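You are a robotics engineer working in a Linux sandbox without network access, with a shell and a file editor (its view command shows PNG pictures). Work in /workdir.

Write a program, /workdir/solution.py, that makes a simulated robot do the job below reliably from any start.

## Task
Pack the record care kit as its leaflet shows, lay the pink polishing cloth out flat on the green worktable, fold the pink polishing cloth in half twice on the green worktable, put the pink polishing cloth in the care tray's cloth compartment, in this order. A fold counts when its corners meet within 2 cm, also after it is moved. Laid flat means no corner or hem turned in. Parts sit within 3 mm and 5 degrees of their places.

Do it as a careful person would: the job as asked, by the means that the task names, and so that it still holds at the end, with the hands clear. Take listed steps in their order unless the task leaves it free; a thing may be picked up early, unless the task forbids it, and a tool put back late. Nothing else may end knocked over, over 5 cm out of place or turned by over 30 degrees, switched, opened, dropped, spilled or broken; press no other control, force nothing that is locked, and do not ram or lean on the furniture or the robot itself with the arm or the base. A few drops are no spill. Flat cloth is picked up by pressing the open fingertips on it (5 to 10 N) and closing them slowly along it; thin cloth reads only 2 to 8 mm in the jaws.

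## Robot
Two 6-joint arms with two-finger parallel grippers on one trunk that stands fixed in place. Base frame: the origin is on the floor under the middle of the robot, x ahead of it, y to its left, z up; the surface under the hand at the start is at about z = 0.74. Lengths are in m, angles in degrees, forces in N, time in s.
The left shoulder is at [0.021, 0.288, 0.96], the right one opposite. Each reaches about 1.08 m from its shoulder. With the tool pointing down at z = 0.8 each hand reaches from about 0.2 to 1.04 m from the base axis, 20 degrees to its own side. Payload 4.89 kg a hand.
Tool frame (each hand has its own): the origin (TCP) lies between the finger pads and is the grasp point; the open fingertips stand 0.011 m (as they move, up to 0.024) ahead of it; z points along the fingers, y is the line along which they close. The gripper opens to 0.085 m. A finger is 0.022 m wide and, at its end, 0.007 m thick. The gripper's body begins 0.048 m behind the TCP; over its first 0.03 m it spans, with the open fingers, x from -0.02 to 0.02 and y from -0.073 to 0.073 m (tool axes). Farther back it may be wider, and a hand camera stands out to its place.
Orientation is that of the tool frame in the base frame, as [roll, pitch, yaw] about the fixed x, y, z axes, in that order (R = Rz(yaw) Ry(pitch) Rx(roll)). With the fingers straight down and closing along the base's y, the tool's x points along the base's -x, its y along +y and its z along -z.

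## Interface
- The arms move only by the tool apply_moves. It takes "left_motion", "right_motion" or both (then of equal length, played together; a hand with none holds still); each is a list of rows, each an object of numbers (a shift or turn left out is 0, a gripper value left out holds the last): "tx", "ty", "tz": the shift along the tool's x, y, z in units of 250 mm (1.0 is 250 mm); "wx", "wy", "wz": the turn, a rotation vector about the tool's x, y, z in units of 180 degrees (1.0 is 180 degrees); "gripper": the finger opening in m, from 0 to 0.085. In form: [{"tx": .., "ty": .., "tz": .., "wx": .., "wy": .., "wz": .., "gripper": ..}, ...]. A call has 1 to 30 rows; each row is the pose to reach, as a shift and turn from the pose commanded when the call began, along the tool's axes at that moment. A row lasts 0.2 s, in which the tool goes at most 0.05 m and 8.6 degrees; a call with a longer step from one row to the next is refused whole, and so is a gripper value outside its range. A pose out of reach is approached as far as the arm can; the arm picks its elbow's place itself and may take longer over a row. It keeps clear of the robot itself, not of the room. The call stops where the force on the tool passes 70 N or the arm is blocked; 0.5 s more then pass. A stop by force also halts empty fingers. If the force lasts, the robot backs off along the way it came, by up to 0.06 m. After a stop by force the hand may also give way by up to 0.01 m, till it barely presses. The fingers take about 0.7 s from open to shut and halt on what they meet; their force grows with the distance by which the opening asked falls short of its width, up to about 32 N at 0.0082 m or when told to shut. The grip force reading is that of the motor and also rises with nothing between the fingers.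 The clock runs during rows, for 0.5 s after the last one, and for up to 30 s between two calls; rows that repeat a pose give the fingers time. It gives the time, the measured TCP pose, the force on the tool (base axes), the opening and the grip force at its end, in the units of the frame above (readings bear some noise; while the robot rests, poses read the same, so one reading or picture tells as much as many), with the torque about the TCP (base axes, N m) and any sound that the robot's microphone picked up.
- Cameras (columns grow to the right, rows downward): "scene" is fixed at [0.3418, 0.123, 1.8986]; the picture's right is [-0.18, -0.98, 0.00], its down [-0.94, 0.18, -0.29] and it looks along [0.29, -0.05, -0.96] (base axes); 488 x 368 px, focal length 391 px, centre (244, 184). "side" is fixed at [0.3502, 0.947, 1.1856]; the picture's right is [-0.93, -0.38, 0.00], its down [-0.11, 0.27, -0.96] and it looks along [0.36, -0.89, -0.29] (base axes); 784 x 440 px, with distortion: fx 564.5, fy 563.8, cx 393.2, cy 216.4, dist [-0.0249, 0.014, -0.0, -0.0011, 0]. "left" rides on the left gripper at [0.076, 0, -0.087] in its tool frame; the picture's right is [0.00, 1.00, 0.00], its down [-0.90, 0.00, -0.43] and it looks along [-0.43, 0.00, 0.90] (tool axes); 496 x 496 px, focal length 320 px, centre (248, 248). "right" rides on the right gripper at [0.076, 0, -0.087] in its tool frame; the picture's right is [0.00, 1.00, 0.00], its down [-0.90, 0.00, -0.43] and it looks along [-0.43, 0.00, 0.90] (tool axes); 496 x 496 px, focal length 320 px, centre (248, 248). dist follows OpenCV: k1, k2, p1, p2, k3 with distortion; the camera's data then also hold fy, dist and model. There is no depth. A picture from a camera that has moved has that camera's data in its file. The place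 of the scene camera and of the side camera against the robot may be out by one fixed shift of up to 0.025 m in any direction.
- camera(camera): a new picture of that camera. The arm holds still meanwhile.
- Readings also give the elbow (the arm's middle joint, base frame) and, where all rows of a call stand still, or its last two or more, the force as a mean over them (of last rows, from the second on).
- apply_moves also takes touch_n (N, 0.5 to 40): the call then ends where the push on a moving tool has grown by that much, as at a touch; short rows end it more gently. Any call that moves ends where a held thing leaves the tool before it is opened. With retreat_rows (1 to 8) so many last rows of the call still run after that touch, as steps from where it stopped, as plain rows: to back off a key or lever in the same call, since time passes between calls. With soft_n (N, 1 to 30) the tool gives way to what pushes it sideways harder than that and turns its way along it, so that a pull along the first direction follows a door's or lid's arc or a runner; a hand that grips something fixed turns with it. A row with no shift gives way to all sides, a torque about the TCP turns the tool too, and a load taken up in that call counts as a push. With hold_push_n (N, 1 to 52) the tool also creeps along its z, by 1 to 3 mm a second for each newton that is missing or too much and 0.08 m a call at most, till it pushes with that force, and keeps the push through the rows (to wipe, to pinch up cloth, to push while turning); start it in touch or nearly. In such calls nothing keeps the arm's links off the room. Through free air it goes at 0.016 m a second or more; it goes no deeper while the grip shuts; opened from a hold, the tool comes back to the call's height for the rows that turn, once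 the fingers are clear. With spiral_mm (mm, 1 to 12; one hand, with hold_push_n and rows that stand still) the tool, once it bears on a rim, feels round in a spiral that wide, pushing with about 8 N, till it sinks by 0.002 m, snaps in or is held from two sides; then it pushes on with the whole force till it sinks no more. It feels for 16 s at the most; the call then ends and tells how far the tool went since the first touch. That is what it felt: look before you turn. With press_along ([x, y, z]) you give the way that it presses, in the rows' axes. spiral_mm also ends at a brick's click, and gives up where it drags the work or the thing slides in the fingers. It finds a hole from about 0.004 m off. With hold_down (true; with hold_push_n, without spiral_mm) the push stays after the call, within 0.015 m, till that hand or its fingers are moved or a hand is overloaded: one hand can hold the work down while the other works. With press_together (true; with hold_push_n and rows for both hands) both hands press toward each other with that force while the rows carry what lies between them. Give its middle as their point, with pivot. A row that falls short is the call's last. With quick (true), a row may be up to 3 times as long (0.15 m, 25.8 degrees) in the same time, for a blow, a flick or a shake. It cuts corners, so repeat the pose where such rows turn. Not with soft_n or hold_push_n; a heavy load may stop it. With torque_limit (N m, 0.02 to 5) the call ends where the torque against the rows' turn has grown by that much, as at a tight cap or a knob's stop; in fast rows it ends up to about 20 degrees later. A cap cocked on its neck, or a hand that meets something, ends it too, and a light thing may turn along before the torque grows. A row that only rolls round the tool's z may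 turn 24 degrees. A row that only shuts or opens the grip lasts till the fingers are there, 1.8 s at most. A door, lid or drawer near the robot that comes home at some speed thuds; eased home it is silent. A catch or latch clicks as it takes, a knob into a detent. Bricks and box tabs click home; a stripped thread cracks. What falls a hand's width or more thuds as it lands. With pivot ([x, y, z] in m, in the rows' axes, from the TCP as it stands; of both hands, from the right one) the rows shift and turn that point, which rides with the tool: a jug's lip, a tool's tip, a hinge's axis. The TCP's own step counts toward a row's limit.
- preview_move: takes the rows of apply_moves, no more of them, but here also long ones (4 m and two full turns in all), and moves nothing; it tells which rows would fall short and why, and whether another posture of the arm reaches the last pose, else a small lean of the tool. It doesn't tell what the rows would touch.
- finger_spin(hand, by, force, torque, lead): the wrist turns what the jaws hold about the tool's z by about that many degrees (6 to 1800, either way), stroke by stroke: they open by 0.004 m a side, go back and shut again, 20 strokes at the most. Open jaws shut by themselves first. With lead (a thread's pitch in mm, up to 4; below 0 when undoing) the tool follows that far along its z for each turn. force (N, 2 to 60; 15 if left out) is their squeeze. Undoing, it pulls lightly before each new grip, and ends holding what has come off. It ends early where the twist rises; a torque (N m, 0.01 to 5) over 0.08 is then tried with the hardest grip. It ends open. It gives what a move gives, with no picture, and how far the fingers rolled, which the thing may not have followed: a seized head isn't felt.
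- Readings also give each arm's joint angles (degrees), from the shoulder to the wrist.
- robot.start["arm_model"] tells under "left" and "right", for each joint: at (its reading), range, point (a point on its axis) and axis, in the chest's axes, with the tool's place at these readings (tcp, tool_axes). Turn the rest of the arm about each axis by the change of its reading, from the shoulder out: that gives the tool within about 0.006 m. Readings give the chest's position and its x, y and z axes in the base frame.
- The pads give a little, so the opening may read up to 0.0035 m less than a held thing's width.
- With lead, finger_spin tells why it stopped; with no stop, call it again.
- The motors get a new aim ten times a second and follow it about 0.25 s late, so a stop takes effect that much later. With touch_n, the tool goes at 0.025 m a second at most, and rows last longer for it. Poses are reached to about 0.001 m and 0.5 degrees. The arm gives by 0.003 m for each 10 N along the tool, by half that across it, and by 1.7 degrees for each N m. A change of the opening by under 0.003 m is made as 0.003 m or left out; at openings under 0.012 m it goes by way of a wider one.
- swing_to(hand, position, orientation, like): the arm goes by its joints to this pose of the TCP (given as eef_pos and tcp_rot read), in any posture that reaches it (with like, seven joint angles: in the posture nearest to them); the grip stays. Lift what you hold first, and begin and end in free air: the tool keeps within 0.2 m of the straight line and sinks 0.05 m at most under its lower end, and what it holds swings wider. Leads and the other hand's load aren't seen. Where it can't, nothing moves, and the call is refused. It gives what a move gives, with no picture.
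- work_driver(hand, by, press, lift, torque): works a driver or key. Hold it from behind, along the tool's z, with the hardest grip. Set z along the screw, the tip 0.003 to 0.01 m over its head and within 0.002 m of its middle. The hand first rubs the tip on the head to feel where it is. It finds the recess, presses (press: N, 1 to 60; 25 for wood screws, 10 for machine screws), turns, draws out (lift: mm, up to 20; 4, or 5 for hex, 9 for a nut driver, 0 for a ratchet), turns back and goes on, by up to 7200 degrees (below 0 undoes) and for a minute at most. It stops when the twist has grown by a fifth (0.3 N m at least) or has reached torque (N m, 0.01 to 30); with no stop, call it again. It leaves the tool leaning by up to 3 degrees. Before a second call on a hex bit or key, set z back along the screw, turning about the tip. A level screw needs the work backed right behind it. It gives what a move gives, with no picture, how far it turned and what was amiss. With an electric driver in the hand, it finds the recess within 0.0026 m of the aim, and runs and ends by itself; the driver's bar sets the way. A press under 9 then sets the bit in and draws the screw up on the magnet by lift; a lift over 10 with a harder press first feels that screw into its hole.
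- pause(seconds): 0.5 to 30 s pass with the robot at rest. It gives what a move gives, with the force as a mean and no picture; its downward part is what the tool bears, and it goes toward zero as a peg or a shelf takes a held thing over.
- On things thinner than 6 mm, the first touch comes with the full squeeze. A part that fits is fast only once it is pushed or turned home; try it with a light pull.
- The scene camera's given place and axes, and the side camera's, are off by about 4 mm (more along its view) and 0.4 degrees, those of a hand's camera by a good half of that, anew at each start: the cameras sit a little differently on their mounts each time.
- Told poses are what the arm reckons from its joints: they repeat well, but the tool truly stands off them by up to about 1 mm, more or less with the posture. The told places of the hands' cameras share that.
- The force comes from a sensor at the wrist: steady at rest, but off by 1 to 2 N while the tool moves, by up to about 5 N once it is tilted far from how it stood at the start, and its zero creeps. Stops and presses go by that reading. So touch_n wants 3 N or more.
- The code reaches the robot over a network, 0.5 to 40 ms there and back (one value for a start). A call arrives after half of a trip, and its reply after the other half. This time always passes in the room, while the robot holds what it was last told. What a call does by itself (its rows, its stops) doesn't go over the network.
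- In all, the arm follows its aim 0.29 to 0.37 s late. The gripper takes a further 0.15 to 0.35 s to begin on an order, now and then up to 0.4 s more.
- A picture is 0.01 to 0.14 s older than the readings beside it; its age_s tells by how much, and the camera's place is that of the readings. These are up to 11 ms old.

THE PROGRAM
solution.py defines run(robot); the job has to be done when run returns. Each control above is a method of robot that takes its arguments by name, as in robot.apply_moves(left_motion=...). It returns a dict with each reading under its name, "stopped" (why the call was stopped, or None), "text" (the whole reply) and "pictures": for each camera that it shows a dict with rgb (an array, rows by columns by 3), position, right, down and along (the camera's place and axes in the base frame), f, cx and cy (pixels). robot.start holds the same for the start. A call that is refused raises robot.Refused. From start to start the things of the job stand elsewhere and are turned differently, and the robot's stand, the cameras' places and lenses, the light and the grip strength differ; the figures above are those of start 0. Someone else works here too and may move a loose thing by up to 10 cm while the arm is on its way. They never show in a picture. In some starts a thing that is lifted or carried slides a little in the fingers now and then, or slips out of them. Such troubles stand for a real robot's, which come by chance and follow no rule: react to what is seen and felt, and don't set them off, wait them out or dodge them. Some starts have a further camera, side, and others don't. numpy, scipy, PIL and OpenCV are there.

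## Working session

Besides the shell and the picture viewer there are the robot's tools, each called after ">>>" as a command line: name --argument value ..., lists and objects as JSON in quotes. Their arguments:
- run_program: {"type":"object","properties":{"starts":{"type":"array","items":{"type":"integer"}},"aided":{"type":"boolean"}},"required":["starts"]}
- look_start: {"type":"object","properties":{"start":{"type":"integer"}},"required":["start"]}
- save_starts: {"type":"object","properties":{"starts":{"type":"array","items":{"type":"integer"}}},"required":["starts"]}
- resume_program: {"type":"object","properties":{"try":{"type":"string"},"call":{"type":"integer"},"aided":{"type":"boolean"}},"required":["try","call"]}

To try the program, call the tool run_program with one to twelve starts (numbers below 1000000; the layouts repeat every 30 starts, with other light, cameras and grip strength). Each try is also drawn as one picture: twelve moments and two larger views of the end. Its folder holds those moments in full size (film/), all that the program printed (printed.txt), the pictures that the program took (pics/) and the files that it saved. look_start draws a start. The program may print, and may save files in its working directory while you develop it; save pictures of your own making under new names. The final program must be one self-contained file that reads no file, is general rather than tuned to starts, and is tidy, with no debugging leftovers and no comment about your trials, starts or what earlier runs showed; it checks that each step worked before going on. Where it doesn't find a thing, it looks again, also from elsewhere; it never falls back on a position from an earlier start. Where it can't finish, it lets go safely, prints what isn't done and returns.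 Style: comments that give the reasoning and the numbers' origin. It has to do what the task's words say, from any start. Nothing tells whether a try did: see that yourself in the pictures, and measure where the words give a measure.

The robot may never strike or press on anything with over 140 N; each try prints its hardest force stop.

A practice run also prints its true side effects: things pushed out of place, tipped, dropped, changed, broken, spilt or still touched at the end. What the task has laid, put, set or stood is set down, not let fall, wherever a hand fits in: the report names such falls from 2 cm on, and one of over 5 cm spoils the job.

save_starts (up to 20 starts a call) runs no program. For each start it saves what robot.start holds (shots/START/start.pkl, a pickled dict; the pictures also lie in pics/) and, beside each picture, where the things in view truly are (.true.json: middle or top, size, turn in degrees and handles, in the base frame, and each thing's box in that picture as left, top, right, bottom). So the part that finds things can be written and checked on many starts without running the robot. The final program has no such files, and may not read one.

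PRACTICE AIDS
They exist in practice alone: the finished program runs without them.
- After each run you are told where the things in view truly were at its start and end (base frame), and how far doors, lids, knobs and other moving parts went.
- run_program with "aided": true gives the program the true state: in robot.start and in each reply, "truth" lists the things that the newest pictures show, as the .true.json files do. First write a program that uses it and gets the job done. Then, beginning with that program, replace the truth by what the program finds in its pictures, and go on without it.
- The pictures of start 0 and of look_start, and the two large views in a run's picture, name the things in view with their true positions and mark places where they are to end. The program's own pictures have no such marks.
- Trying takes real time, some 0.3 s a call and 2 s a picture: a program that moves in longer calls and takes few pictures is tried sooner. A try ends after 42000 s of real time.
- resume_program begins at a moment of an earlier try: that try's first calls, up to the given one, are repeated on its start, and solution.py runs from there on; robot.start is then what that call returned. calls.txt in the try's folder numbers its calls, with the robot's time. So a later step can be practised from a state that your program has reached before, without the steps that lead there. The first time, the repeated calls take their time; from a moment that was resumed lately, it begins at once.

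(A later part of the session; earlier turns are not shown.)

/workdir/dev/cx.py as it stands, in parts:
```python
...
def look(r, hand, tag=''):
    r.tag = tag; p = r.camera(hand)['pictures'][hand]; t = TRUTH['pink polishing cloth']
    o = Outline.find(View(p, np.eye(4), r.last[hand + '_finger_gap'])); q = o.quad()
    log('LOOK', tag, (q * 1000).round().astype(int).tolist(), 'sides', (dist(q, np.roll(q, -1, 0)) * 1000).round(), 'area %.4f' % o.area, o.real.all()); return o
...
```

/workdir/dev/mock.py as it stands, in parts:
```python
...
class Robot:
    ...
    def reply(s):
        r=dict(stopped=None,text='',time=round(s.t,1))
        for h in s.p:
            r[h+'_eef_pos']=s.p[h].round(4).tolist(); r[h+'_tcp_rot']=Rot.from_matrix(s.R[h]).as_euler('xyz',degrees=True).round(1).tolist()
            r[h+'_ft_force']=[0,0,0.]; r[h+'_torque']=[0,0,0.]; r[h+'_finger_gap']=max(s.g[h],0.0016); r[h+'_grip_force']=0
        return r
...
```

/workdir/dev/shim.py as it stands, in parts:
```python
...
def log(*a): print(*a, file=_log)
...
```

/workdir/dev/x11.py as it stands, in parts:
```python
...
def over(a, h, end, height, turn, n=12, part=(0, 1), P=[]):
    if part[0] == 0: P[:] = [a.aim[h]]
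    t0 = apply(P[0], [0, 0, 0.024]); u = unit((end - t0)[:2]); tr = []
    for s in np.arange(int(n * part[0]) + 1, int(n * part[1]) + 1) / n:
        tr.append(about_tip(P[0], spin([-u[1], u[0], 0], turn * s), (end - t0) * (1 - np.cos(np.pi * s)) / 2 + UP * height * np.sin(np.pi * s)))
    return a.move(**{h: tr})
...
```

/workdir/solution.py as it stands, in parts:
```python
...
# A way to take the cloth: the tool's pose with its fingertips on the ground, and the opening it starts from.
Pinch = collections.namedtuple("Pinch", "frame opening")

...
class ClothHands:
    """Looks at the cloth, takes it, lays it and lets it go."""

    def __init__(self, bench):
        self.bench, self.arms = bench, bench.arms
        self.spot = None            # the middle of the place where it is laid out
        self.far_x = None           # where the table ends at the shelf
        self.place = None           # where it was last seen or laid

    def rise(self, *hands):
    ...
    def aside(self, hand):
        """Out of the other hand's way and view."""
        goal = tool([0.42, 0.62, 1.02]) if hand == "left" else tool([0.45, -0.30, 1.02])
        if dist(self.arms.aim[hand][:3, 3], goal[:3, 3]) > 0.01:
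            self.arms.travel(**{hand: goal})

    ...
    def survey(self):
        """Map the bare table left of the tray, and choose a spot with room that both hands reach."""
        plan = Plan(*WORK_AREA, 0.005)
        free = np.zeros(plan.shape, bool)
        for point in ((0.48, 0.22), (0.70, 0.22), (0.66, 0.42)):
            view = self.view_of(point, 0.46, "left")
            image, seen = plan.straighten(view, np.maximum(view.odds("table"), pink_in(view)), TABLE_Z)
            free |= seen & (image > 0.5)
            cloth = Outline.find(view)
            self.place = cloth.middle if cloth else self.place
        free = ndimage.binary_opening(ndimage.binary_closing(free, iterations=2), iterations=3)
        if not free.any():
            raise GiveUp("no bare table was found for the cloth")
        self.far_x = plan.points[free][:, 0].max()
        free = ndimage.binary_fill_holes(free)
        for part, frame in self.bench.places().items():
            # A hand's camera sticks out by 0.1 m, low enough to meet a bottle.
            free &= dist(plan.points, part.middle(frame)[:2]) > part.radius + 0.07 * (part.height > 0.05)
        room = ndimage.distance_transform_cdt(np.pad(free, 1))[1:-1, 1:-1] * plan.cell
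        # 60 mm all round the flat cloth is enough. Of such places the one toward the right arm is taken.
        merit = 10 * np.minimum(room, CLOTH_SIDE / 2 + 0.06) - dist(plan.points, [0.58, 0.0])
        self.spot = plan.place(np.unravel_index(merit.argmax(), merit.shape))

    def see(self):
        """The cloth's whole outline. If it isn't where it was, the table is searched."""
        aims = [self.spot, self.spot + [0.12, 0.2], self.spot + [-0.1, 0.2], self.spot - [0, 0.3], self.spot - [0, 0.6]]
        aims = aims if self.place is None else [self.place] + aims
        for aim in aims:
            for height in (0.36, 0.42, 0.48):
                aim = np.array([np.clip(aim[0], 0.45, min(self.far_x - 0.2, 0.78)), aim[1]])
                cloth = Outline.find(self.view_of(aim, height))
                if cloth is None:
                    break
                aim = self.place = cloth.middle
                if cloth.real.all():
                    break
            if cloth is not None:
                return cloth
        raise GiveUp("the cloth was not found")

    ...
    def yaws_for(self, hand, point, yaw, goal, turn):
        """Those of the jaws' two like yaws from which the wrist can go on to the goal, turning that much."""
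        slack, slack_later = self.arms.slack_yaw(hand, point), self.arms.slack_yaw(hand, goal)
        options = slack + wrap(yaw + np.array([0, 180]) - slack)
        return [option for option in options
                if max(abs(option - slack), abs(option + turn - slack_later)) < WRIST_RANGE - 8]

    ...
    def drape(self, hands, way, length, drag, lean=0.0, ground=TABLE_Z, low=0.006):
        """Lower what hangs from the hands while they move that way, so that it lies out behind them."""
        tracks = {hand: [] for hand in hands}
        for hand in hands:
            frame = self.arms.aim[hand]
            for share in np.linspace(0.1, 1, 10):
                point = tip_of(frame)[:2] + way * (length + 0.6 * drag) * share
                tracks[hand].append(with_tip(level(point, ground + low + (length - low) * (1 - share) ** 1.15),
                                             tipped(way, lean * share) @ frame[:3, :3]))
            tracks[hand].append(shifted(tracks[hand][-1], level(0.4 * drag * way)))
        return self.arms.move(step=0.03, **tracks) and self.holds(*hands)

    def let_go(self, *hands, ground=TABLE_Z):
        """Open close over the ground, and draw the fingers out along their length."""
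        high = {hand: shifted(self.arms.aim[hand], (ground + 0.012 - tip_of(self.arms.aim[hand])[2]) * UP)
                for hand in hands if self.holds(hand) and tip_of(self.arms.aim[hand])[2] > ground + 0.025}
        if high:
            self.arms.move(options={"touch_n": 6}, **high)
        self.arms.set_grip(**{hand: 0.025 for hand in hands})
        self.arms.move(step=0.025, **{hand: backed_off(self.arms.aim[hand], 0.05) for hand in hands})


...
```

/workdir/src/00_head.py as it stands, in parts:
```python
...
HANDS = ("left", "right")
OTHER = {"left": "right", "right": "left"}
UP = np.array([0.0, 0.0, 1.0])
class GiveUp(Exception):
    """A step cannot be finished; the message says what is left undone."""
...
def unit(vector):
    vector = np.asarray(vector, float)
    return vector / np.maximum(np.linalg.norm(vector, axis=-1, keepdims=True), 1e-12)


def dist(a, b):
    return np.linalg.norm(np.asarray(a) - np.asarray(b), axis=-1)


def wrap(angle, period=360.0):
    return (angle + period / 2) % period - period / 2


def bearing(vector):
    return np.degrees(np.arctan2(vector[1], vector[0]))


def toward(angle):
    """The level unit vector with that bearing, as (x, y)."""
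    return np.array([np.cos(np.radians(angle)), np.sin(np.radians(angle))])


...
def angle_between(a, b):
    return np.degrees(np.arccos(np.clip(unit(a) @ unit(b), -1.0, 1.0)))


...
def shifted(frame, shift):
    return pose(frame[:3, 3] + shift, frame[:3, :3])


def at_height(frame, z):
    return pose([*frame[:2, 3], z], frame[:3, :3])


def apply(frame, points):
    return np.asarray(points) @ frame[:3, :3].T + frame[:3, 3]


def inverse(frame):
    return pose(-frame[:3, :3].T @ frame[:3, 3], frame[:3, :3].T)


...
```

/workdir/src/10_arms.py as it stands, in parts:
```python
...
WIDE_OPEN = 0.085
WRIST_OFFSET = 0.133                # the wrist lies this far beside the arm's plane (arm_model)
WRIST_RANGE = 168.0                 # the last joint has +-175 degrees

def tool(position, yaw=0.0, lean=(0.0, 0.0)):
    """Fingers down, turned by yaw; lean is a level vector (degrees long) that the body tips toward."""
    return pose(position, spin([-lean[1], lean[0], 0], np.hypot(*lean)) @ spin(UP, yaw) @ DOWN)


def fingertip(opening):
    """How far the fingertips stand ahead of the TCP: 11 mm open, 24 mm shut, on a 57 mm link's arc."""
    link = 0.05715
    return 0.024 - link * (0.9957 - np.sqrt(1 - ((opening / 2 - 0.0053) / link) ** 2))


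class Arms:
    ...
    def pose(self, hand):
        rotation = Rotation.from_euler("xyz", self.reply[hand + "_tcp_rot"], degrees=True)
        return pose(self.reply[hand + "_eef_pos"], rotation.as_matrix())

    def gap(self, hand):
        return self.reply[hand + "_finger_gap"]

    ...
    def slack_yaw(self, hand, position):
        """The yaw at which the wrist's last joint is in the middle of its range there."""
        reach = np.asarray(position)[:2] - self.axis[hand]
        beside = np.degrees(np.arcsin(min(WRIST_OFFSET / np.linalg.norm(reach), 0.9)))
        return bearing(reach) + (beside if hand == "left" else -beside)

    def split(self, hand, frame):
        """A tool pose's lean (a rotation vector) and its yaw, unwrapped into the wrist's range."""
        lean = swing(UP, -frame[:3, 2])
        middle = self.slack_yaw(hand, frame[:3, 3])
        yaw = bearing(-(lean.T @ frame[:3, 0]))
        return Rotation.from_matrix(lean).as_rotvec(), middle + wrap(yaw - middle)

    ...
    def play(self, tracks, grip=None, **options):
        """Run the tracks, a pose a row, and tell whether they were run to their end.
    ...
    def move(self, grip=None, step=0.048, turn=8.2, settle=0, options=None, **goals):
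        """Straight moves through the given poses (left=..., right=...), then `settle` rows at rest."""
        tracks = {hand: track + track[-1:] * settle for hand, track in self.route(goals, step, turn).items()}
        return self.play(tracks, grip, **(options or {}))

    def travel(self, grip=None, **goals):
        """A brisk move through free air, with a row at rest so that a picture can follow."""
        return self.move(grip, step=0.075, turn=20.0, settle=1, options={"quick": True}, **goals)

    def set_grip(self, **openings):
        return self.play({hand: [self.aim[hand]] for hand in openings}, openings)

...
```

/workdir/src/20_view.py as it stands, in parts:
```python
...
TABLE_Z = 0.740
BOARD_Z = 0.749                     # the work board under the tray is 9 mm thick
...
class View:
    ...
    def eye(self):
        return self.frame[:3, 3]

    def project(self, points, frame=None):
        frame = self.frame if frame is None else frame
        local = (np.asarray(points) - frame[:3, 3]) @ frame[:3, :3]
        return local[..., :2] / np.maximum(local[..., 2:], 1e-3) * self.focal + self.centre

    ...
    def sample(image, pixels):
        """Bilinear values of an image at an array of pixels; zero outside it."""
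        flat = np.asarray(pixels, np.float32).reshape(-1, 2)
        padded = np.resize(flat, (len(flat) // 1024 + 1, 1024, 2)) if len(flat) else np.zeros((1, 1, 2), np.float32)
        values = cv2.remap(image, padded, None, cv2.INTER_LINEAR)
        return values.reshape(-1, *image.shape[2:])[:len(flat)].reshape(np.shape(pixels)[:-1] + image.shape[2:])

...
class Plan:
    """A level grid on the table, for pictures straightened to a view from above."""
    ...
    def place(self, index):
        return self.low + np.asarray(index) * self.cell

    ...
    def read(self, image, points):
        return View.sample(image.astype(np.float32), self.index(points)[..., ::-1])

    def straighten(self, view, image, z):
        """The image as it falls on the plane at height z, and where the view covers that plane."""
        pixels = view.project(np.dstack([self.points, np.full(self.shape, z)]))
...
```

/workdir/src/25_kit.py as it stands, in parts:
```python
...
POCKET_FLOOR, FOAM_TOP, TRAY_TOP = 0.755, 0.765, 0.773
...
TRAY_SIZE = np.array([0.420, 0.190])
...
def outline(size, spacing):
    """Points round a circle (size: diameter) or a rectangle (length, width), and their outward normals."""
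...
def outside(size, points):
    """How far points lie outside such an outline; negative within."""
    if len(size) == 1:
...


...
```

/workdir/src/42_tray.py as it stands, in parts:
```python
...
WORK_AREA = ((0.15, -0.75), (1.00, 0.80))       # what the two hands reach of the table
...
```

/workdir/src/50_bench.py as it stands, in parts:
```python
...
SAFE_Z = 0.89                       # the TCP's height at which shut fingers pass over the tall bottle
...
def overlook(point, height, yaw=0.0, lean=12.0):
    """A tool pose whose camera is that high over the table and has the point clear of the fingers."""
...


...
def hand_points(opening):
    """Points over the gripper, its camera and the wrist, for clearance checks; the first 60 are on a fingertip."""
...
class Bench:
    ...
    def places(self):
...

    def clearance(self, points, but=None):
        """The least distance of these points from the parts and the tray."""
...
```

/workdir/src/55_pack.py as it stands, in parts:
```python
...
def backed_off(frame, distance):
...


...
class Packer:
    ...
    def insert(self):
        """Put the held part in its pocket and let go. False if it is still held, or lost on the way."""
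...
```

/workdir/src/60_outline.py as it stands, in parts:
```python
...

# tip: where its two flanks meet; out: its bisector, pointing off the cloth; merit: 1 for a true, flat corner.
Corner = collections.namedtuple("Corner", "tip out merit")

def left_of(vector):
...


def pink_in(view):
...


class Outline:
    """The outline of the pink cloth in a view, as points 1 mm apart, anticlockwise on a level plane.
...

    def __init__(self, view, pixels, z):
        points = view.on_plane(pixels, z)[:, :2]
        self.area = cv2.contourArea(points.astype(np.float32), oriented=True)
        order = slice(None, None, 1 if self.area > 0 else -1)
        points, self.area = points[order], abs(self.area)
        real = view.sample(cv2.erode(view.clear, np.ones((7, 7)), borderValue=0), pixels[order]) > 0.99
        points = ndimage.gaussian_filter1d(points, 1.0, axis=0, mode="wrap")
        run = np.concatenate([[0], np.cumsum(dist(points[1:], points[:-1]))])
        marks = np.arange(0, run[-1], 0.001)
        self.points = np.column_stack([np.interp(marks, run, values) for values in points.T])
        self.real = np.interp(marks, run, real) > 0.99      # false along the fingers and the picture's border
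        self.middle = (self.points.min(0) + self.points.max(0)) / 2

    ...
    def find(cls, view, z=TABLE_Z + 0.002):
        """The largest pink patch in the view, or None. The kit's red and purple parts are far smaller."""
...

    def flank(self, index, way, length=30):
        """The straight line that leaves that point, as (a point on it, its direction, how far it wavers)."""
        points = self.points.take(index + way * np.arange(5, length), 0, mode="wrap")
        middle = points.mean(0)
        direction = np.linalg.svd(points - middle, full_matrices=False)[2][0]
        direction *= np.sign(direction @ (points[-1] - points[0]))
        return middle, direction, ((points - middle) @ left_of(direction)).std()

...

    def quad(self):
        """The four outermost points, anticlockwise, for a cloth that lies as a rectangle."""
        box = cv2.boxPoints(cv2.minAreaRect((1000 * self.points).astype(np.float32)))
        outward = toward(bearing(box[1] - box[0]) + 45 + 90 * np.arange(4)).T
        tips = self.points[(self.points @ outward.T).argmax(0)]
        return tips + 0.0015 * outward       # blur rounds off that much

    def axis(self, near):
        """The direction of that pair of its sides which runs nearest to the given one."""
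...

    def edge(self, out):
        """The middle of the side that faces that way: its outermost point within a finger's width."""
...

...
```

```bash
cd /workdir; cp -r src src_v034; python - <<'E'
import re
p='src/10_arms.py'; s=open(p).read()
s=s.replace('''    def split(self, hand, frame):''','''    def stretch(self, hand, frame):
        """The share of their joint length that upper arm and forearm have to span for this tool pose."""
        wrist = apply(frame, [0, 0, -WRIST_TO_TCP])
        radius = np.sqrt(max(dist(wrist[:2], self.axis[hand]) ** 2 - WRIST_OFFSET ** 2, 0))
        # The link before the wrist lies in the arm's plane, square to the tool.
        link = WRIST_LINK * unit([-frame[2, 2], frame[:2, 2] @ toward(self.slack_yaw(hand, wrist))])
        return dist([radius, wrist[2] - SHOULDER_Z], link) / ARM_LENGTH

    def split(self, hand, frame):''')
s=s.replace('''WRIST_OFFSET = 0.133                # the wrist lies this far beside the arm's plane (arm_model)
''','''# Lengths read off arm_model. The wrist lies beside the plane of upper arm and forearm.
SHOULDER_Z, ARM_LENGTH, WRIST_OFFSET, WRIST_LINK, WRIST_TO_TCP = 0.96, 0.425 + 0.392, 0.133, 0.100, 0.242
''')
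open(p,'w').write(s)

p='src/60_outline.py'; s=open(p).read()
s=s.replace('''# tip: where its two flanks meet; out: its bisector, pointing off the cloth; merit: 1 for a true, flat corner.
Corner = collections.namedtuple("Corner", "tip out merit")''','''# A pointed place of the outline: where its flanks meet, its bisector (pointing off the cloth), its angle,
# the chance that it is one of the cloth's four own corners, and how far round the outline it lies.
Corner = collections.namedtuple("Corner", "tip out angle chance run")''')
s=s.replace('''    def __init__(self, view, pixels, z):
        points =''','''    def __init__(self, view, pixels, z):
        self.view, self.z = view, z
        points =''')
a=s.index('    def flank('); b=s.index('    def quad(')
s=s[:a]+'''    def flank(self, index, way):
        """The 30 mm that leave that point: their middle, their direction, and two signs of a fold there.

        A hem lies flat. A fold is round, so its rim has another sheen than the rest and shades the table.
        """
        points = self.points.take(index + way * np.arange(5, 30), 0, mode="wrap")
        middle = points.mean(0)
        direction = np.linalg.svd(points - middle, full_matrices=False)[2][0]
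        direction *= np.sign(direction @ (points[-1] - points[0]))

        def colour(first, last):
            strip = points[3:, None] + way * left_of(direction) * np.arange(first, last + 1)[:, None] / 1000
            pixels = self.view.project(np.insert(strip, 2, self.z, axis=2))
            return np.log(self.view.sample(self.view.smooth, pixels) + 10).mean(1)

        sheen = abs(np.median((colour(3, 5) - colour(10, 16)) @ [1, -1, 0]))
        return middle, direction, sheen, np.median((colour(-22, -14) - colour(-6, -3)).mean(1))

    def corners(self):
        """The pointed places of the outline."""
        back, ahead = (unit(np.roll(self.points, shift, 0) - self.points) for shift in (18, -18))
        bend = np.degrees(np.arctan2((left_of(-back) * ahead).sum(1), (-back * ahead).sum(1)))
        seen = ndimage.minimum_filter1d(self.real, 41, mode="wrap")
        found = []
        for index in np.flatnonzero((bend == ndimage.maximum_filter1d(bend, 31, mode="wrap")) & (bend > 35) & seen):
            (p, q), (a, b), sheens, shades = zip(self.flank(index, -1), self.flank(index, 1))
            angle, out = angle_between(a, b), -unit(a + b)
            near = self.points.take(index + np.arange(-10, 11), 0, mode="wrap")
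            tip = near[(near @ out).argmax()]
            if 30 < angle < 150:
                crossing = p + a * ((q - p) @ left_of(b)) / (a @ left_of(b))
                tip = crossing if dist(crossing, tip) < 0.005 else tip
            # Where a fold ends in a hem the angle is 90 degrees or more, so the sharper, the likelier a corner.
            # The weights are a logistic fit to some 700 labelled points.
            odds = np.exp(1.65 - 0.037 * max(angle, 60) - 0.79 * np.log(max(sheens) + 0.01) - 4.7 * max(max(shades), 0))
            found.append(Corner(tip, out, angle, odds / (1 + odds), index / 1000))
        return found

    def between(self, a, b):
        """The shorter way along the outline from one corner to another."""
        return abs(wrap(a.run - b.run, len(self.points) / 1000))

'''+s[b:]
open(p,'w').write(s)
E
cat > src/62_hands.py <<'E'
# ------------------------------------------------------------------------------------------------
# Handling cloth
# ------------------------------------------------------------------------------------------------

CLOTH_SIDE = 0.255
AHEAD, LEFT = np.eye(2)
SIDES = {"left": LEFT, "right": -LEFT}
ASIDE = {"left": tool([0.42, 0.62, 1.02]), "right": tool([0.45, -0.30, 1.02])}
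FULL_STRETCH = 0.98                 # beyond this the elbow is so straight that moves fall short

# A way to take the cloth: the tool's pose with its fingertips on the ground, and the opening it starts from.
Pinch = collections.namedtuple("Pinch", "frame opening")


def level(vector, z=0.0):
    return np.array([*vector[:2], z])


def tip_of(frame):
    return apply(frame, [0, 0, fingertip(0.0)])


def with_tip(point, yaw=0.0, lean=(0.0, 0.0)):
    """Like tool(), but with the shut fingertips at the point."""
    frame = tool(np.zeros(3), yaw, lean)
    return shifted(frame, point - tip_of(frame))


def pinch_at(point, yaw, opening, lean=(0.0, 0.0), ground=TABLE_Z):
    rotation = tool(np.zeros(3), yaw, lean)[:3, :3]
    rise = abs(rotation[2, :2]) @ [0.011, opening / 2 + 0.007]
    return Pinch(pose(level(point, ground + rise) - rotation[:, 2] * fingertip(opening), rotation), opening)


def scoop(edge, out, yaw):
    """A pinch across an edge, rolled by 10 degrees so that only the outer finger bears on the table.

    That finger sweeps up the edges of all layers, where a level pinch would gather the top one alone.
    """
    opening, outside_edge = 0.046, 0.005
    return pinch_at(edge + out * (outside_edge - opening / 2), yaw, opening, 10 * out)


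class ClothHands:
    """Looks at the cloth, takes it, lays it and lets it go."""

    def __init__(self, bench):
        self.bench, self.arms = bench, bench.arms
        self.plan = Plan(*WORK_AREA, 0.005)
        self.bare = None            # the cells of the plan where nothing but the cloth lies on the table
        self.far_x = None           # where the shelf begins
        self.spot = None            # the middle of the place where the cloth is laid out
        self.place = None           # where it was last seen or laid

    def rise(self):
        low = {hand: at_height(frame, SAFE_Z) for hand, frame in self.arms.aim.items() if frame[2, 3] < SAFE_Z - 0.005}
        if low:
            self.arms.move(**low)

    def aside(self, hand):
        """Out of the other hand's way and view."""
        if dist(self.arms.aim[hand][:3, 3], ASIDE[hand][:3, 3]) > 0.01:
            self.arms.travel(**{hand: ASIDE[hand]})

    def view_of(self, point, height, stances=(("right", 0), ("right", -115), ("left", 0), ("left", 90))):
        """A view from above by the first hand and yaw that reach; the right camera is the calibrated one."""
        for hand, yaw in stances:
            frame = overlook(point, height, yaw)
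            if self.arms.stretch(hand, frame) < FULL_STRETCH:
                break
        self.rise()
        self.aside(OTHER[hand])
        self.arms.travel(grip={hand: WIDE_OPEN}, **{hand: frame})
        return self.bench.look(hand)

    def survey(self):
        """Map the bare table left of the tray, and choose a spot with room that both hands reach."""
        bare = np.zeros(self.plan.shape, bool)
        for point in ((0.55, 0.10), (0.70, 0.25), (0.66, 0.46)):
            view = self.view_of(point, 0.46, [("left", 90)])
            image, seen = self.plan.straighten(view, np.maximum(view.odds("table"), pink_in(view)), TABLE_Z)
            bare |= seen & (image > 0.5)
            cloth = Outline.find(view)
            self.place = cloth.middle if cloth else self.place
        self.bare = ndimage.binary_opening(ndimage.binary_fill_holes(ndimage.binary_closing(bare, iterations=2)),
                                           iterations=3)
        if not self.bare.any():
            raise GiveUp("no bare table was found for the cloth")
        # The shelf overhangs the table's far edge by 50 mm.
        self.far_x = self.plan.points[self.bare][:, 0].max() - 0.06
        free = self.bare & (self.plan.points[..., 0] < self.far_x - 0.03)
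        for part, frame in self.bench.places().items():
            # A hand's camera sticks out by 0.1 m, low enough to meet a bottle.
            free &= dist(self.plan.points, part.middle(frame)[:2]) > part.radius + 0.07 * (part.height > 0.05)
        room = ndimage.distance_transform_cdt(np.pad(free, 1))[1:-1, 1:-1] * self.plan.cell
        # 50 mm all round the flat cloth is enough. Of such places the one toward the right arm is taken.
        merit = 10 * np.minimum(room, CLOTH_SIDE / 2 + 0.05) - dist(self.plan.points, [0.58, 0.0])
        self.spot = self.plan.place(np.unravel_index(merit.argmax(), merit.shape))

    def see(self, heights=(0.40, 0.44, 0.48), z=TABLE_Z + 0.002):
        """The cloth's whole outline. If it isn't where it was, the table is searched."""
        aims = [self.spot + shift for shift in ([0, 0], [0.15, 0.2], [-0.1, 0.2], [0, -0.3], [0, -0.6])]
        for aim in aims if self.place is None else [self.place] + aims:
            for height in heights:
                aim = np.array([np.clip(aim[0], 0.42, min(self.far_x - 0.12, 0.86)), aim[1]])
                cloth = Outline.find(self.view_of(aim, height), z)
                if cloth is None:
                    break
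                aim = self.place = cloth.middle
                if cloth.real.all():
                    break
            if cloth is not None:
                return cloth
        raise GiveUp("the cloth was not found")

    def ground_at(self, point):
        """The height of what lies under the cloth there."""
        if outside(TRAY_SIZE, apply(inverse(self.bench.tray), level(point))) < 0:
            return POCKET_FLOOR
        return TABLE_Z if self.plan.read(self.bare, point) > 0.5 else BOARD_Z

    def is_clear(self, hand, frame, opening):
        """Whether the arm reaches this pose, and the hand there is clear of the shelf, the tray and the parts."""
        points = apply(frame, hand_points(opening)) + 0.005 * UP
        return (self.arms.stretch(hand, frame) < FULL_STRETCH and dist(frame[:2, 3], self.arms.axis[hand]) > 0.29
                and points[:, 0].max() < self.far_x and self.bench.clearance(points) > 0.003)

    def reaching(self, hand, point, yaw, lean=(0.0, 0.0)):
        """The pose with the fingertips at the point, leaning toward the arm's shoulder as far as its reach needs."""
        for angle in range(0, 42, 2):
            frame = with_tip(point, yaw, lean + angle * unit(self.arms.axis[hand] - point[:2]))
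            if self.arms.stretch(hand, frame) < FULL_STRETCH - 0.01:
                break
        return frame

    def yaws_for(self, hand, point, yaw, goal, turn):
        """Those of the jaws' two like yaws from which the wrist can go on to the goal, turning that much."""
        slack, slack_later = self.arms.slack_yaw(hand, point), self.arms.slack_yaw(hand, goal)
        options = slack + wrap(yaw + np.array([0, 180]) - slack)
        return [option for option in options
                if max(abs(option - slack), abs(option + turn - slack_later)) < WRIST_RANGE - 10]

    def tip(self, hand):
        return tip_of(self.arms.aim[hand])

    def yaw(self, hand):
        return self.arms.split(hand, self.arms.aim[hand])[1]

    def holds(self, *hands):
        """Empty jaws shut to 0.4 mm or less; cloth keeps them 0.7 mm apart or more."""
        return all(0.0006 < self.arms.gap(hand) < 0.012 for hand in hands)

    def pinch(self, pinches, force):
        """Set the open fingertips down, press, and close them in steps."""
        def above(height):
            return {hand: shifted(pinch.frame, height * UP) for hand, pinch in pinches.items()}

        if not (self.arms.move(grip={hand: pinch.opening for hand, pinch in pinches.items()}, settle=2, **above(0.03))
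                and self.arms.play({hand: [above(height)[hand] for height in (0.015, 0.005, 0.002, 0.002)]
                                    for hand in pinches})):
            return
        # Cloth that slides from under a finger ends the call, so it is taken up again where it stopped.
        for _ in range(3):
            steps = {hand: [None] * 3 + [gap * (gap > 0.012) for gap in np.linspace(self.arms.gap(hand), 0, 6)[1:]]
                     for hand in pinches}
            self.arms.play({hand: [self.arms.aim[hand]] * 8 for hand in pinches}, steps, hold_push_n=force)
            if not self.arms.reply["stopped"]:
                break
        # Friction on the table may stall the fingers; they finish as the hand comes off it.
        self.arms.move(settle=1, **{hand: shifted(self.arms.aim[hand], 0.010 * UP) for hand in pinches})

    def take(self, force=7.0, **choices):
        """Each hand tries its list of pinches till it has cloth; tell whether all then have."""
        first = {hand: pinches[0] for hand, pinches in choices.items()}
        self.rise()
        if len(first) == 1:
            self.aside(OTHER[next(iter(first))])
        else:
            # A hand that is over the cloth makes way first, so that the two come in from their own sides.
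            self.arms.travel(**{hand: shifted(first[hand].frame, level(0.08 * SIDES[hand], 0.16)) for hand in HANDS})
        if not self.arms.travel(grip={hand: pinch.opening for hand, pinch in first.items()},
                                **{hand: shifted(pinch.frame, 0.13 * UP) for hand, pinch in first.items()}):
            return False
        for pinches in zip(*choices.values()):
            self.pinch({hand: pinch for hand, pinch in zip(choices, pinches) if not self.holds(hand)}, force)
            if self.holds(*choices):
                return True
        return False

    def drape(self, hands, way, length, drag, lean=0.0, ground=TABLE_Z, low=0.006):
        """Lower what hangs from the hands while they move that way, so that it lies out behind them."""
        tracks = {}
        for hand in hands:
            start, yaw = self.tip(hand)[:2], self.yaw(hand)
            marks = [(share, (length + 0.6 * drag) * share) for share in np.linspace(0.1, 1, 10)] + [(1, length + drag)]
            tracks[hand] = [self.reaching(hand, level(start + way * run, ground + low + (length - low) * (1 - share) ** 1.15),
                                          yaw, lean * share * way) for share, run in marks]
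        return self.arms.move(step=0.03, **tracks) and self.holds(*hands)

    def let_go(self, *hands):
        """Open close over the ground, and draw the fingers out along their length."""
        heights = {hand: self.tip(hand)[2] - self.ground_at(self.tip(hand)[:2]) for hand in hands if self.holds(hand)}
        high = {hand: shifted(self.arms.aim[hand], (0.012 - height) * UP) for hand, height in heights.items() if height > 0.025}
        if high:
            self.arms.move(options={"touch_n": 6}, **high)
        self.arms.set_grip(**{hand: max(self.arms.gap(hand), 0.025) for hand in hands})
        self.arms.move(step=0.025, **{hand: backed_off(self.arms.aim[hand], 0.05) for hand in hands})

E
cat > src/64_flatten.py <<'E'
# ------------------------------------------------------------------------------------------------
# Laying the cloth flat
# ------------------------------------------------------------------------------------------------

# A corner pinch's distance behind the tip, and its opening. Astride the corner, the fingers stand on the
# table and buckle up all that lies between them. On top of it, they gather the upper layer alone.
ASTRIDE, ON_TOP = (0.016, 0.066), (0.028, 0.042)
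HANG_Z = TABLE_Z + 0.34             # from here the cloth hangs free, whichever points are held


def lies_flat(cloth):
    """Whether the outline is the full square. A corner turned in by 10 mm shortens two sides by 3 %."""
    quad = cloth.quad()
    sides = dist(quad, np.roll(quad, -1, 0))
    return sides.min() > 0.968 * CLOTH_SIDE and cloth.area > 0.96 * CLOTH_SIDE ** 2


class Flattener(ClothHands):
    """Opens the cloth by hanging it from two corners and dragging it down onto the table."""

    def __init__(self, bench):
        super().__init__(bench)
        self.tried = []             # places where the hands have just been; other corners go before these
        self.stuck = False          # whether the last spreading opened the cloth no further

    @property
    def landing(self):
        """Where a corner is drawn to: the spot's corner nearest to the right arm."""
        return self.spot - [0.10, 0.11]

    def worth(self, corner):
        return corner.chance * 0.4 ** sum(dist(corner.tip, point) < 0.04 for point in self.tried)

    def pairs(self, cloth, corners):
        """Pairs of corners with their worth as the two ends of a hem, best first."""
        rated = []
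        for a, b in itertools.combinations(corners, 2):
            apart = dist(a.tip, b.tip) / CLOTH_SIDE
            # A hem in sight is no longer than the cloth's side; hung by a diagonal, the cloth stays doubled.
            fit = 0.04 if apart > 1.06 else apart ** 1.5 * (1.0 if cloth.between(a, b) < 1.07 * CLOTH_SIDE else 0.15)
            if apart > 0.35:
                rated.append((self.worth(a) * self.worth(b) * fit, a, b))
        return sorted(rated, key=lambda entry: -entry[0])

    def pinches_for(self, hand, corner, yaw):
        """Two ways to take a corner, with the hand leaning along its pads if reach or shelf ask for it."""
        ways = (ON_TOP, ASTRIDE) if self.stuck and corner.angle > 75 else (ASTRIDE, ON_TOP)
        for lean in (0, 8, -8, 16, -16, 24, -24):
            points = [corner.tip - depth * corner.out for depth, _ in ways]
            ground = max(self.ground_at(points[0] + side * left_of(corner.out)) for side in (-0.035, 0.035))
            pinches = [pinch_at(point, yaw, opening, lean * toward(yaw), ground) for point, (_, opening) in zip(points, ways)]
            if all(self.is_clear(hand, *pinch) for pinch in pinches):
                return pinches
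        return None

    def hanging(self, way, apart, yaws, z):
        """Both hands' poses over the end of the spot from which the cloth is laid that way."""
        middle = self.spot - way * (CLOTH_SIDE / 2 + 0.03)
        return {hand: self.reaching(hand, level(middle + SIDES[hand] * apart / 2, z), yaws[hand]) for hand in HANDS}

    def plan_spread(self, cloth, **corners):
        """The pinches, final yaws and way of laying for two corners, or None if the arms can't take them."""
        across = corners["left"].tip - corners["right"].tip
        apart, heading = np.linalg.norm(across), bearing(across)
        # The wrists meet unless the hands are side by side, or far apart with the left one ahead.
        if apart < np.interp(heading, (-5, 20, 45, 120), (0.235, 0.20, 0.14, 0.14), 1, 1):
            return None
        # The cloth stays on the side of the hem where it lies now, so that its corners aren't turned over.
        way = AHEAD * np.sign((cloth.points.mean(0) - corners["right"].tip) @ left_of(across))
        pinches, yaws = {}, {}
        for hand, side in SIDES.items():
            corner = corners[hand]
            turn = 90 - heading + wrap(bearing(way + side) - bearing(corner.out) - 90 + heading)
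            for yaw in self.yaws_for(hand, corner.tip, bearing(-corner.out), self.spot + CLOTH_SIDE / 2 * side, turn):
                camera_between = toward(yaw) @ unit(across) * side[1] > 0.3
                if not pinches.get(hand) and (apart > 0.21 or not camera_between):
                    pinches[hand], yaws[hand] = self.pinches_for(hand, corner, yaw), yaw + turn
            if not pinches.get(hand) or self.ground_at(corner.tip) > TABLE_Z:
                return None
        return pinches, yaws, way

    def spread(self, pinches, yaws, way):
        """Lift two corners, draw them apart till the cloth is taut, and lay it down behind them."""
        def apart():
            return dist(*map(self.tip, HANDS))

        taut_z = TABLE_Z + CLOTH_SIDE + 0.03
        if not self.take(**pinches):
            self.tried += [self.tip(hand)[:2] for hand in HANDS if not self.holds(hand)]
        elif (self.arms.move(**{hand: shifted(self.arms.aim[hand], 0.12 * UP) for hand in HANDS})
              and self.arms.move(**self.hanging(way, apart() - 0.01, yaws, HANG_Z))):
            self.arms.move(step=0.005, options={"touch_n": 3}, **self.hanging(way, 1.45 * CLOTH_SIDE, yaws, HANG_Z))
            if (self.holds(*HANDS) and self.arms.move(**self.hanging(way, apart() - 0.005, yaws, taut_z))
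                    and self.drape(HANDS, way, CLOTH_SIDE - 0.01, 0.035)):
                self.place, self.tried = self.spot, [self.tip(hand)[:2] for hand in HANDS]
        # If one hand has lost its corner on the way, the other lays the cloth out alone.
        holding = [hand for hand in HANDS if self.holds(hand)]
        if len(holding) == 1 and self.tip(holding[0])[2] > TABLE_Z + 0.05:
            self.let_go(OTHER[holding[0]])
            self.arms.move(**{OTHER[holding[0]]: at_height(self.arms.aim[OTHER[holding[0]]], SAFE_Z + 0.1)})
            self.aside(OTHER[holding[0]])
            self.draw(holding[0], self.yaw(holding[0]), hang=True)
        else:
            self.let_go(*HANDS)

    def draw(self, hand, yaw, hang):
        """Bring the held corner to the landing with the rest trailing behind, low or after hanging it free."""
        start = self.spot + [0.12, 0.11 if hand == "left" else -0.02] if hang else self.tip(hand)[:2]
        way = unit(self.landing - start)
        path = [shifted(self.arms.aim[hand], 0.06 * UP), self.reaching(hand, level(start, HANG_Z), yaw)] if hang else []
        path += [self.reaching(hand, level(self.landing - back * way, TABLE_Z + z), yaw)
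                 for back, z in ((0.03, 0.02), (0.0, 0.006))]
        if self.arms.move(step=0.035, **{hand: path}):
            self.place, self.tried = self.landing - 0.13 * way, [self.landing] * hang
        else:
            self.tried.append(start)
        self.let_go(hand)

    def pull(self, corner):
        """Draw one corner to where the right hand has room for it; tell whether a hand could get at it.

        Dragged outward over the table, the cloth unrolls. A corner that faces elsewhere would be dragged
        over the heap, so then the cloth is hung up and laid down afresh.
        """
        away = self.landing - corner.tip
        hang = np.linalg.norm(away) < 0.08 or unit(away) @ corner.out < -0.3 or self.ground_at(corner.tip) > TABLE_Z
        turn = wrap(bearing(-AHEAD - LEFT if hang else away) - bearing(corner.out))
        for hand in HANDS:
            for yaw in self.yaws_for(hand, corner.tip, bearing(-corner.out), self.landing, turn):
                pinches = self.pinches_for(hand, corner, yaw)
                if not pinches:
                    continue
                if self.take(**{hand: pinches}):
                    self.draw(hand, yaw + turn, hang)
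                else:
                    self.tried.append(corner.tip)
                    self.let_go(hand)
                return True
        return False

    def lay_flat(self):
        """Work at the cloth till it lies flat, and return its outline."""
        area, pulled = 0.0, False
        for _ in range(FLATTEN_ROUNDS):
            cloth = self.see()
            if lies_flat(cloth) and dist(cloth.middle, self.spot) < 0.05:
                return cloth
            self.stuck, area = not self.stuck and cloth.area < 1.1 * area, cloth.area
            corners = sorted(cloth.corners(), key=self.worth, reverse=True)
            pairs = self.pairs(cloth, corners)
            # After a pull any fair pair will do; before, the best one is worth fetching.
            plans = (self.plan_spread(cloth, left=left, right=right) for worth, a, b in pairs
                     if worth >= (0.15 if pulled else 0.6) * pairs[0][0] for left, right in ((a, b), (b, a)))
            plan = next(filter(None, plans), None)
            if plan:
                self.spread(*plan)
            else:
                nearer = [min(pair[1:], key=lambda corner: dist(corner.tip, self.arms.axis["right"]))
                          for pair in pairs[:not pulled]]
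                blunt = [Corner(cloth.edge(out), out, 180, 0.0, 0.0) for out in (-AHEAD, LEFT, -LEFT, AHEAD)]
                if not any(map(self.pull, nearer + corners + blunt)):
                    break
            pulled = not plan
        raise GiveUp("the cloth could not be laid flat")


E
sed -i 's/^HANG_Z = .*/&\nFLATTEN_ROUNDS = 24/' src/64_flatten.py
grep -n "WORK_AREA =" src/*; grep -n "def backed_off" -A4 src/55_pack.py; grep -n "def pack_all" -A45 src/55_pack.py; cat dev/p1.py; cat dev/build.sh; cat dev/mock.py
```

```text
src/42_tray.py:8:WORK_AREA = ((0.15, -0.75), (1.00, 0.80))       # what the two hands reach of the table
13:def backed_off(frame, distance):
14-    return shifted(frame, -distance * frame[:3, 2])
15-
16-
17-def lean_of(rotation):
90:    def pack_all(self):
91-        bench, tries = self.bench, collections.Counter()
92-        while len(bench.packed) < len(KIT) or not self.all_seated():
93-            part = next(part for part in KIT if part not in bench.packed)
94-            tries[part] += 1
95-            if tries[part] > 12:
96-                raise GiveUp(f"the {part.name} could not be packed")
97-            self.pack(part, tries[part])
98-
99-    def all_seated(self):
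100-        """A last look at the whole kit; what isn't seated counts as loose again."""
101-        bench = self.bench
102-        middle = apply(bench.tray, [FOAM_BAY[0], 0, 0])
103-        doubted = list(bench.packed)
104-        for offset in ([0.02, 0], [-0.03, 0.07], [0.07, -0.07]):
105-            view = bench.view_from("right", overlook(middle[:2] + offset, 0.27))
106-            bench.track_tray([view])
107-            doubted = [part for part in doubted if not bench.is_seated(part, [view])]
108-            if not doubted:
109-                return True
110-        for part in doubted:
111-            self.unpack(part)
112-        return False
113-
114-    def unpack(self, part):
115-        self.bench.packed.remove(part)
116-        self.bench.loose[part] = self.bench.tray @ part.pocket
117-
118-    def pack(self, part, attempt):
119-        """One go at a part. If anything is amiss it ends with the hand empty and up, for a new look."""
120-        if part not in self.bench.loose:
121-            self.bench.hunt(part)
122-        view = self.look_over(part, attempt)
123-        if view is None or not self.pick(part, view):
124-            return
125-        if not self.insert() and self.holding():
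126-            self.set_down()
127-        if self.part is not None:       # it has slipped out, and is searched for in the next go
128-            self.let_go(self.width + RELEASE)
129-
130-    def look_over(self, part, attempt):
131-        """A view of the part from above and a little aside, from a new side in each attempt.
132-
133-        None if the part has gone, or if it sits in its pocket after all.
134-        """
135-        bench = self.bench
trace(Packer, 'pack', 'pick', 'insert', 'set_down', 'all_seated', 'look_over', enter=True)
trace(Bench, 'hunt', 'calibrate', 'take_stock', enter=True)
trace(Packer, 'choose_grasp', 'carry', 'confirm'); trace(Bench, 'is_seated'); trace(None, 'search_parts')
_tt = Bench.track_tray
def _tt2(self, *a):
    r = _tt(self, *a); t = TRUTH.get('record care tray')
    if t and self.tray is not None:
        e = (self.tray[:2, 3] - t['centre'][:2]) * 1000
        if not r or np.hypot(*e) > 2.2: log('  TRAYOFF', r, e.round(1))
    return r
Bench.track_tray = _tt2
_fa = fit_at
def fit_at(part, *a):
    r = _fa(part, *a); t = TRUTH.get(TN[part.name])
    log('  fit', part.name, '%.2f' % r[0], _short(r[1]), *([((part.middle(r[1]) - t['centre']) * 1000).round(1), t['tilt']] if t else [])); return r
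_lh = Packer.look_at_held
def _lh2(self, view):
    old = self.held; _lh(self, view); t = TRUTH.get(TN[self.part.name]); H = self.arms.pose('right'); m = self.part.middle
    log('  HELD', self.part.name, 'change', ((m(self.held) - m(old)) * 1000).round(1), '%.1f' % turn_between(old, self.held), *(['true', ((apply(inverse(H), t['centre']) - m(old)) * 1000).round(1), t['tilt']] if t else []))
    _pickle.dump(old, open('held%03d.pkl' % SPY[0].n, 'wb'))
Packer.look_at_held = _lh2
def run(robot):
    r = Spy(robot); SPY.append(r); bench = Bench(r)
    try:
        bench.take_stock(); _pickle.dump(bench.mount, open('mount.pkl', 'wb'))
        Packer(bench).pack_all()
    except GiveUp as e: log('GIVEUP', e)
    except Exception:
        import traceback; log('CRASH', traceback.format_exc())
    r.camera('scene'); report_parts()
#!/bin/bash
cd /workdir; cat $(ls src/*.py | grep -v 90_run) dev/shim.py dev/trace.py "$@" > solution.py
"""Kinematic stand-in for dry runs: python dev/mock.py [start]"""
import sys,os,pickle,runpy,numpy as np
from scipy.spatial.transform import Rotation as Rot
sys.path.insert(0,'/workdir'); os.chdir('/workdir')
from t1 import truth
class Refused(Exception): pass
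class Robot:
    Refused=Refused
    def __init__(s,n):
        s.start=pickle.load(open(f'/workdir/shots/{n}/start.pkl','rb')); s.truth=list(truth(n).values()); s.start['truth']=s.truth
        s.p={h:np.array(s.start[h+'_eef_pos']) for h in('left','right')}
        s.R={h:Rot.from_euler('xyz',s.start[h+'_tcp_rot'],degrees=True).as_matrix() for h in s.p}; s.g={h:.085 for h in s.p}; s.t=0
    def reply(s):
        r=dict(stopped=None,text='',time=round(s.t,1))
        for h in s.p:
            r[h+'_eef_pos']=s.p[h].round(4).tolist(); r[h+'_tcp_rot']=Rot.from_matrix(s.R[h]).as_euler('xyz',degrees=True).round(1).tolist()
            r[h+'_ft_force']=[0,0,0.]; r[h+'_torque']=[0,0,0.]; r[h+'_finger_gap']=max(s.g[h],0.0016); r[h+'_grip_force']=0
        return r
    def apply_moves(s,left_motion=None,right_motion=None,quick=False,**kw):
        if left_motion and right_motion: assert len(left_motion)==len(right_motion)
        for h,rows in(('left',left_motion),('right',right_motion)):
            if not rows: continue
            assert len(rows)<=30
            p0,R0=np.zeros(3),Rot.identity()
            for r in rows:
                p=np.array([r.get(k,0) for k in('tx','ty','tz')])*.25; R=Rot.from_rotvec(np.array([r.get(k,0) for k in('wx','wy','wz')])*np.pi)
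                m=3 if quick else 1
                assert np.linalg.norm(p-p0)<=.05*m+1e-9,('step',np.linalg.norm(p-p0)); assert np.degrees((R0.inv()*R).magnitude())<=8.6*m,('turn',np.degrees((R0.inv()*R).magnitude()))
                p0,R0=p,R; s.g[h]=r.get('gripper',s.g[h]); assert 0<=s.g[h]<=.085
            s.p[h]=s.p[h]+s.R[h]@p0; s.R[h]=s.R[h]@R0.as_matrix()
        s.t+=.5+.2*len(left_motion or right_motion)
        return s.reply()
    def preview_move(s,**kw): return dict(text='',stopped=None)
    def pause(s,seconds): s.t+=seconds; return s.reply()
    def camera(s,camera):
        p=dict(s.start['pictures'][camera])
        if camera in s.p:
            R=s.R[camera]; p.update(position=s.p[camera]+R@[.076,0,-.087],right=R[:,1],down=R@[-.903,0,-.43],along=R@[-.43,0,.903])
        return dict(pictures={camera:p},truth=s.truth,stopped=None,text='')
if __name__=='__main__':
    r=Robot(int(sys.argv[1]) if len(sys.argv)>1 else 0); os.makedirs('/tmp/mock',exist_ok=True); os.chdir('/tmp/mock')
    runpy.run_path('/workdir/solution.py')['run'](r); print('mock ok, sim time',round(r.t))
```

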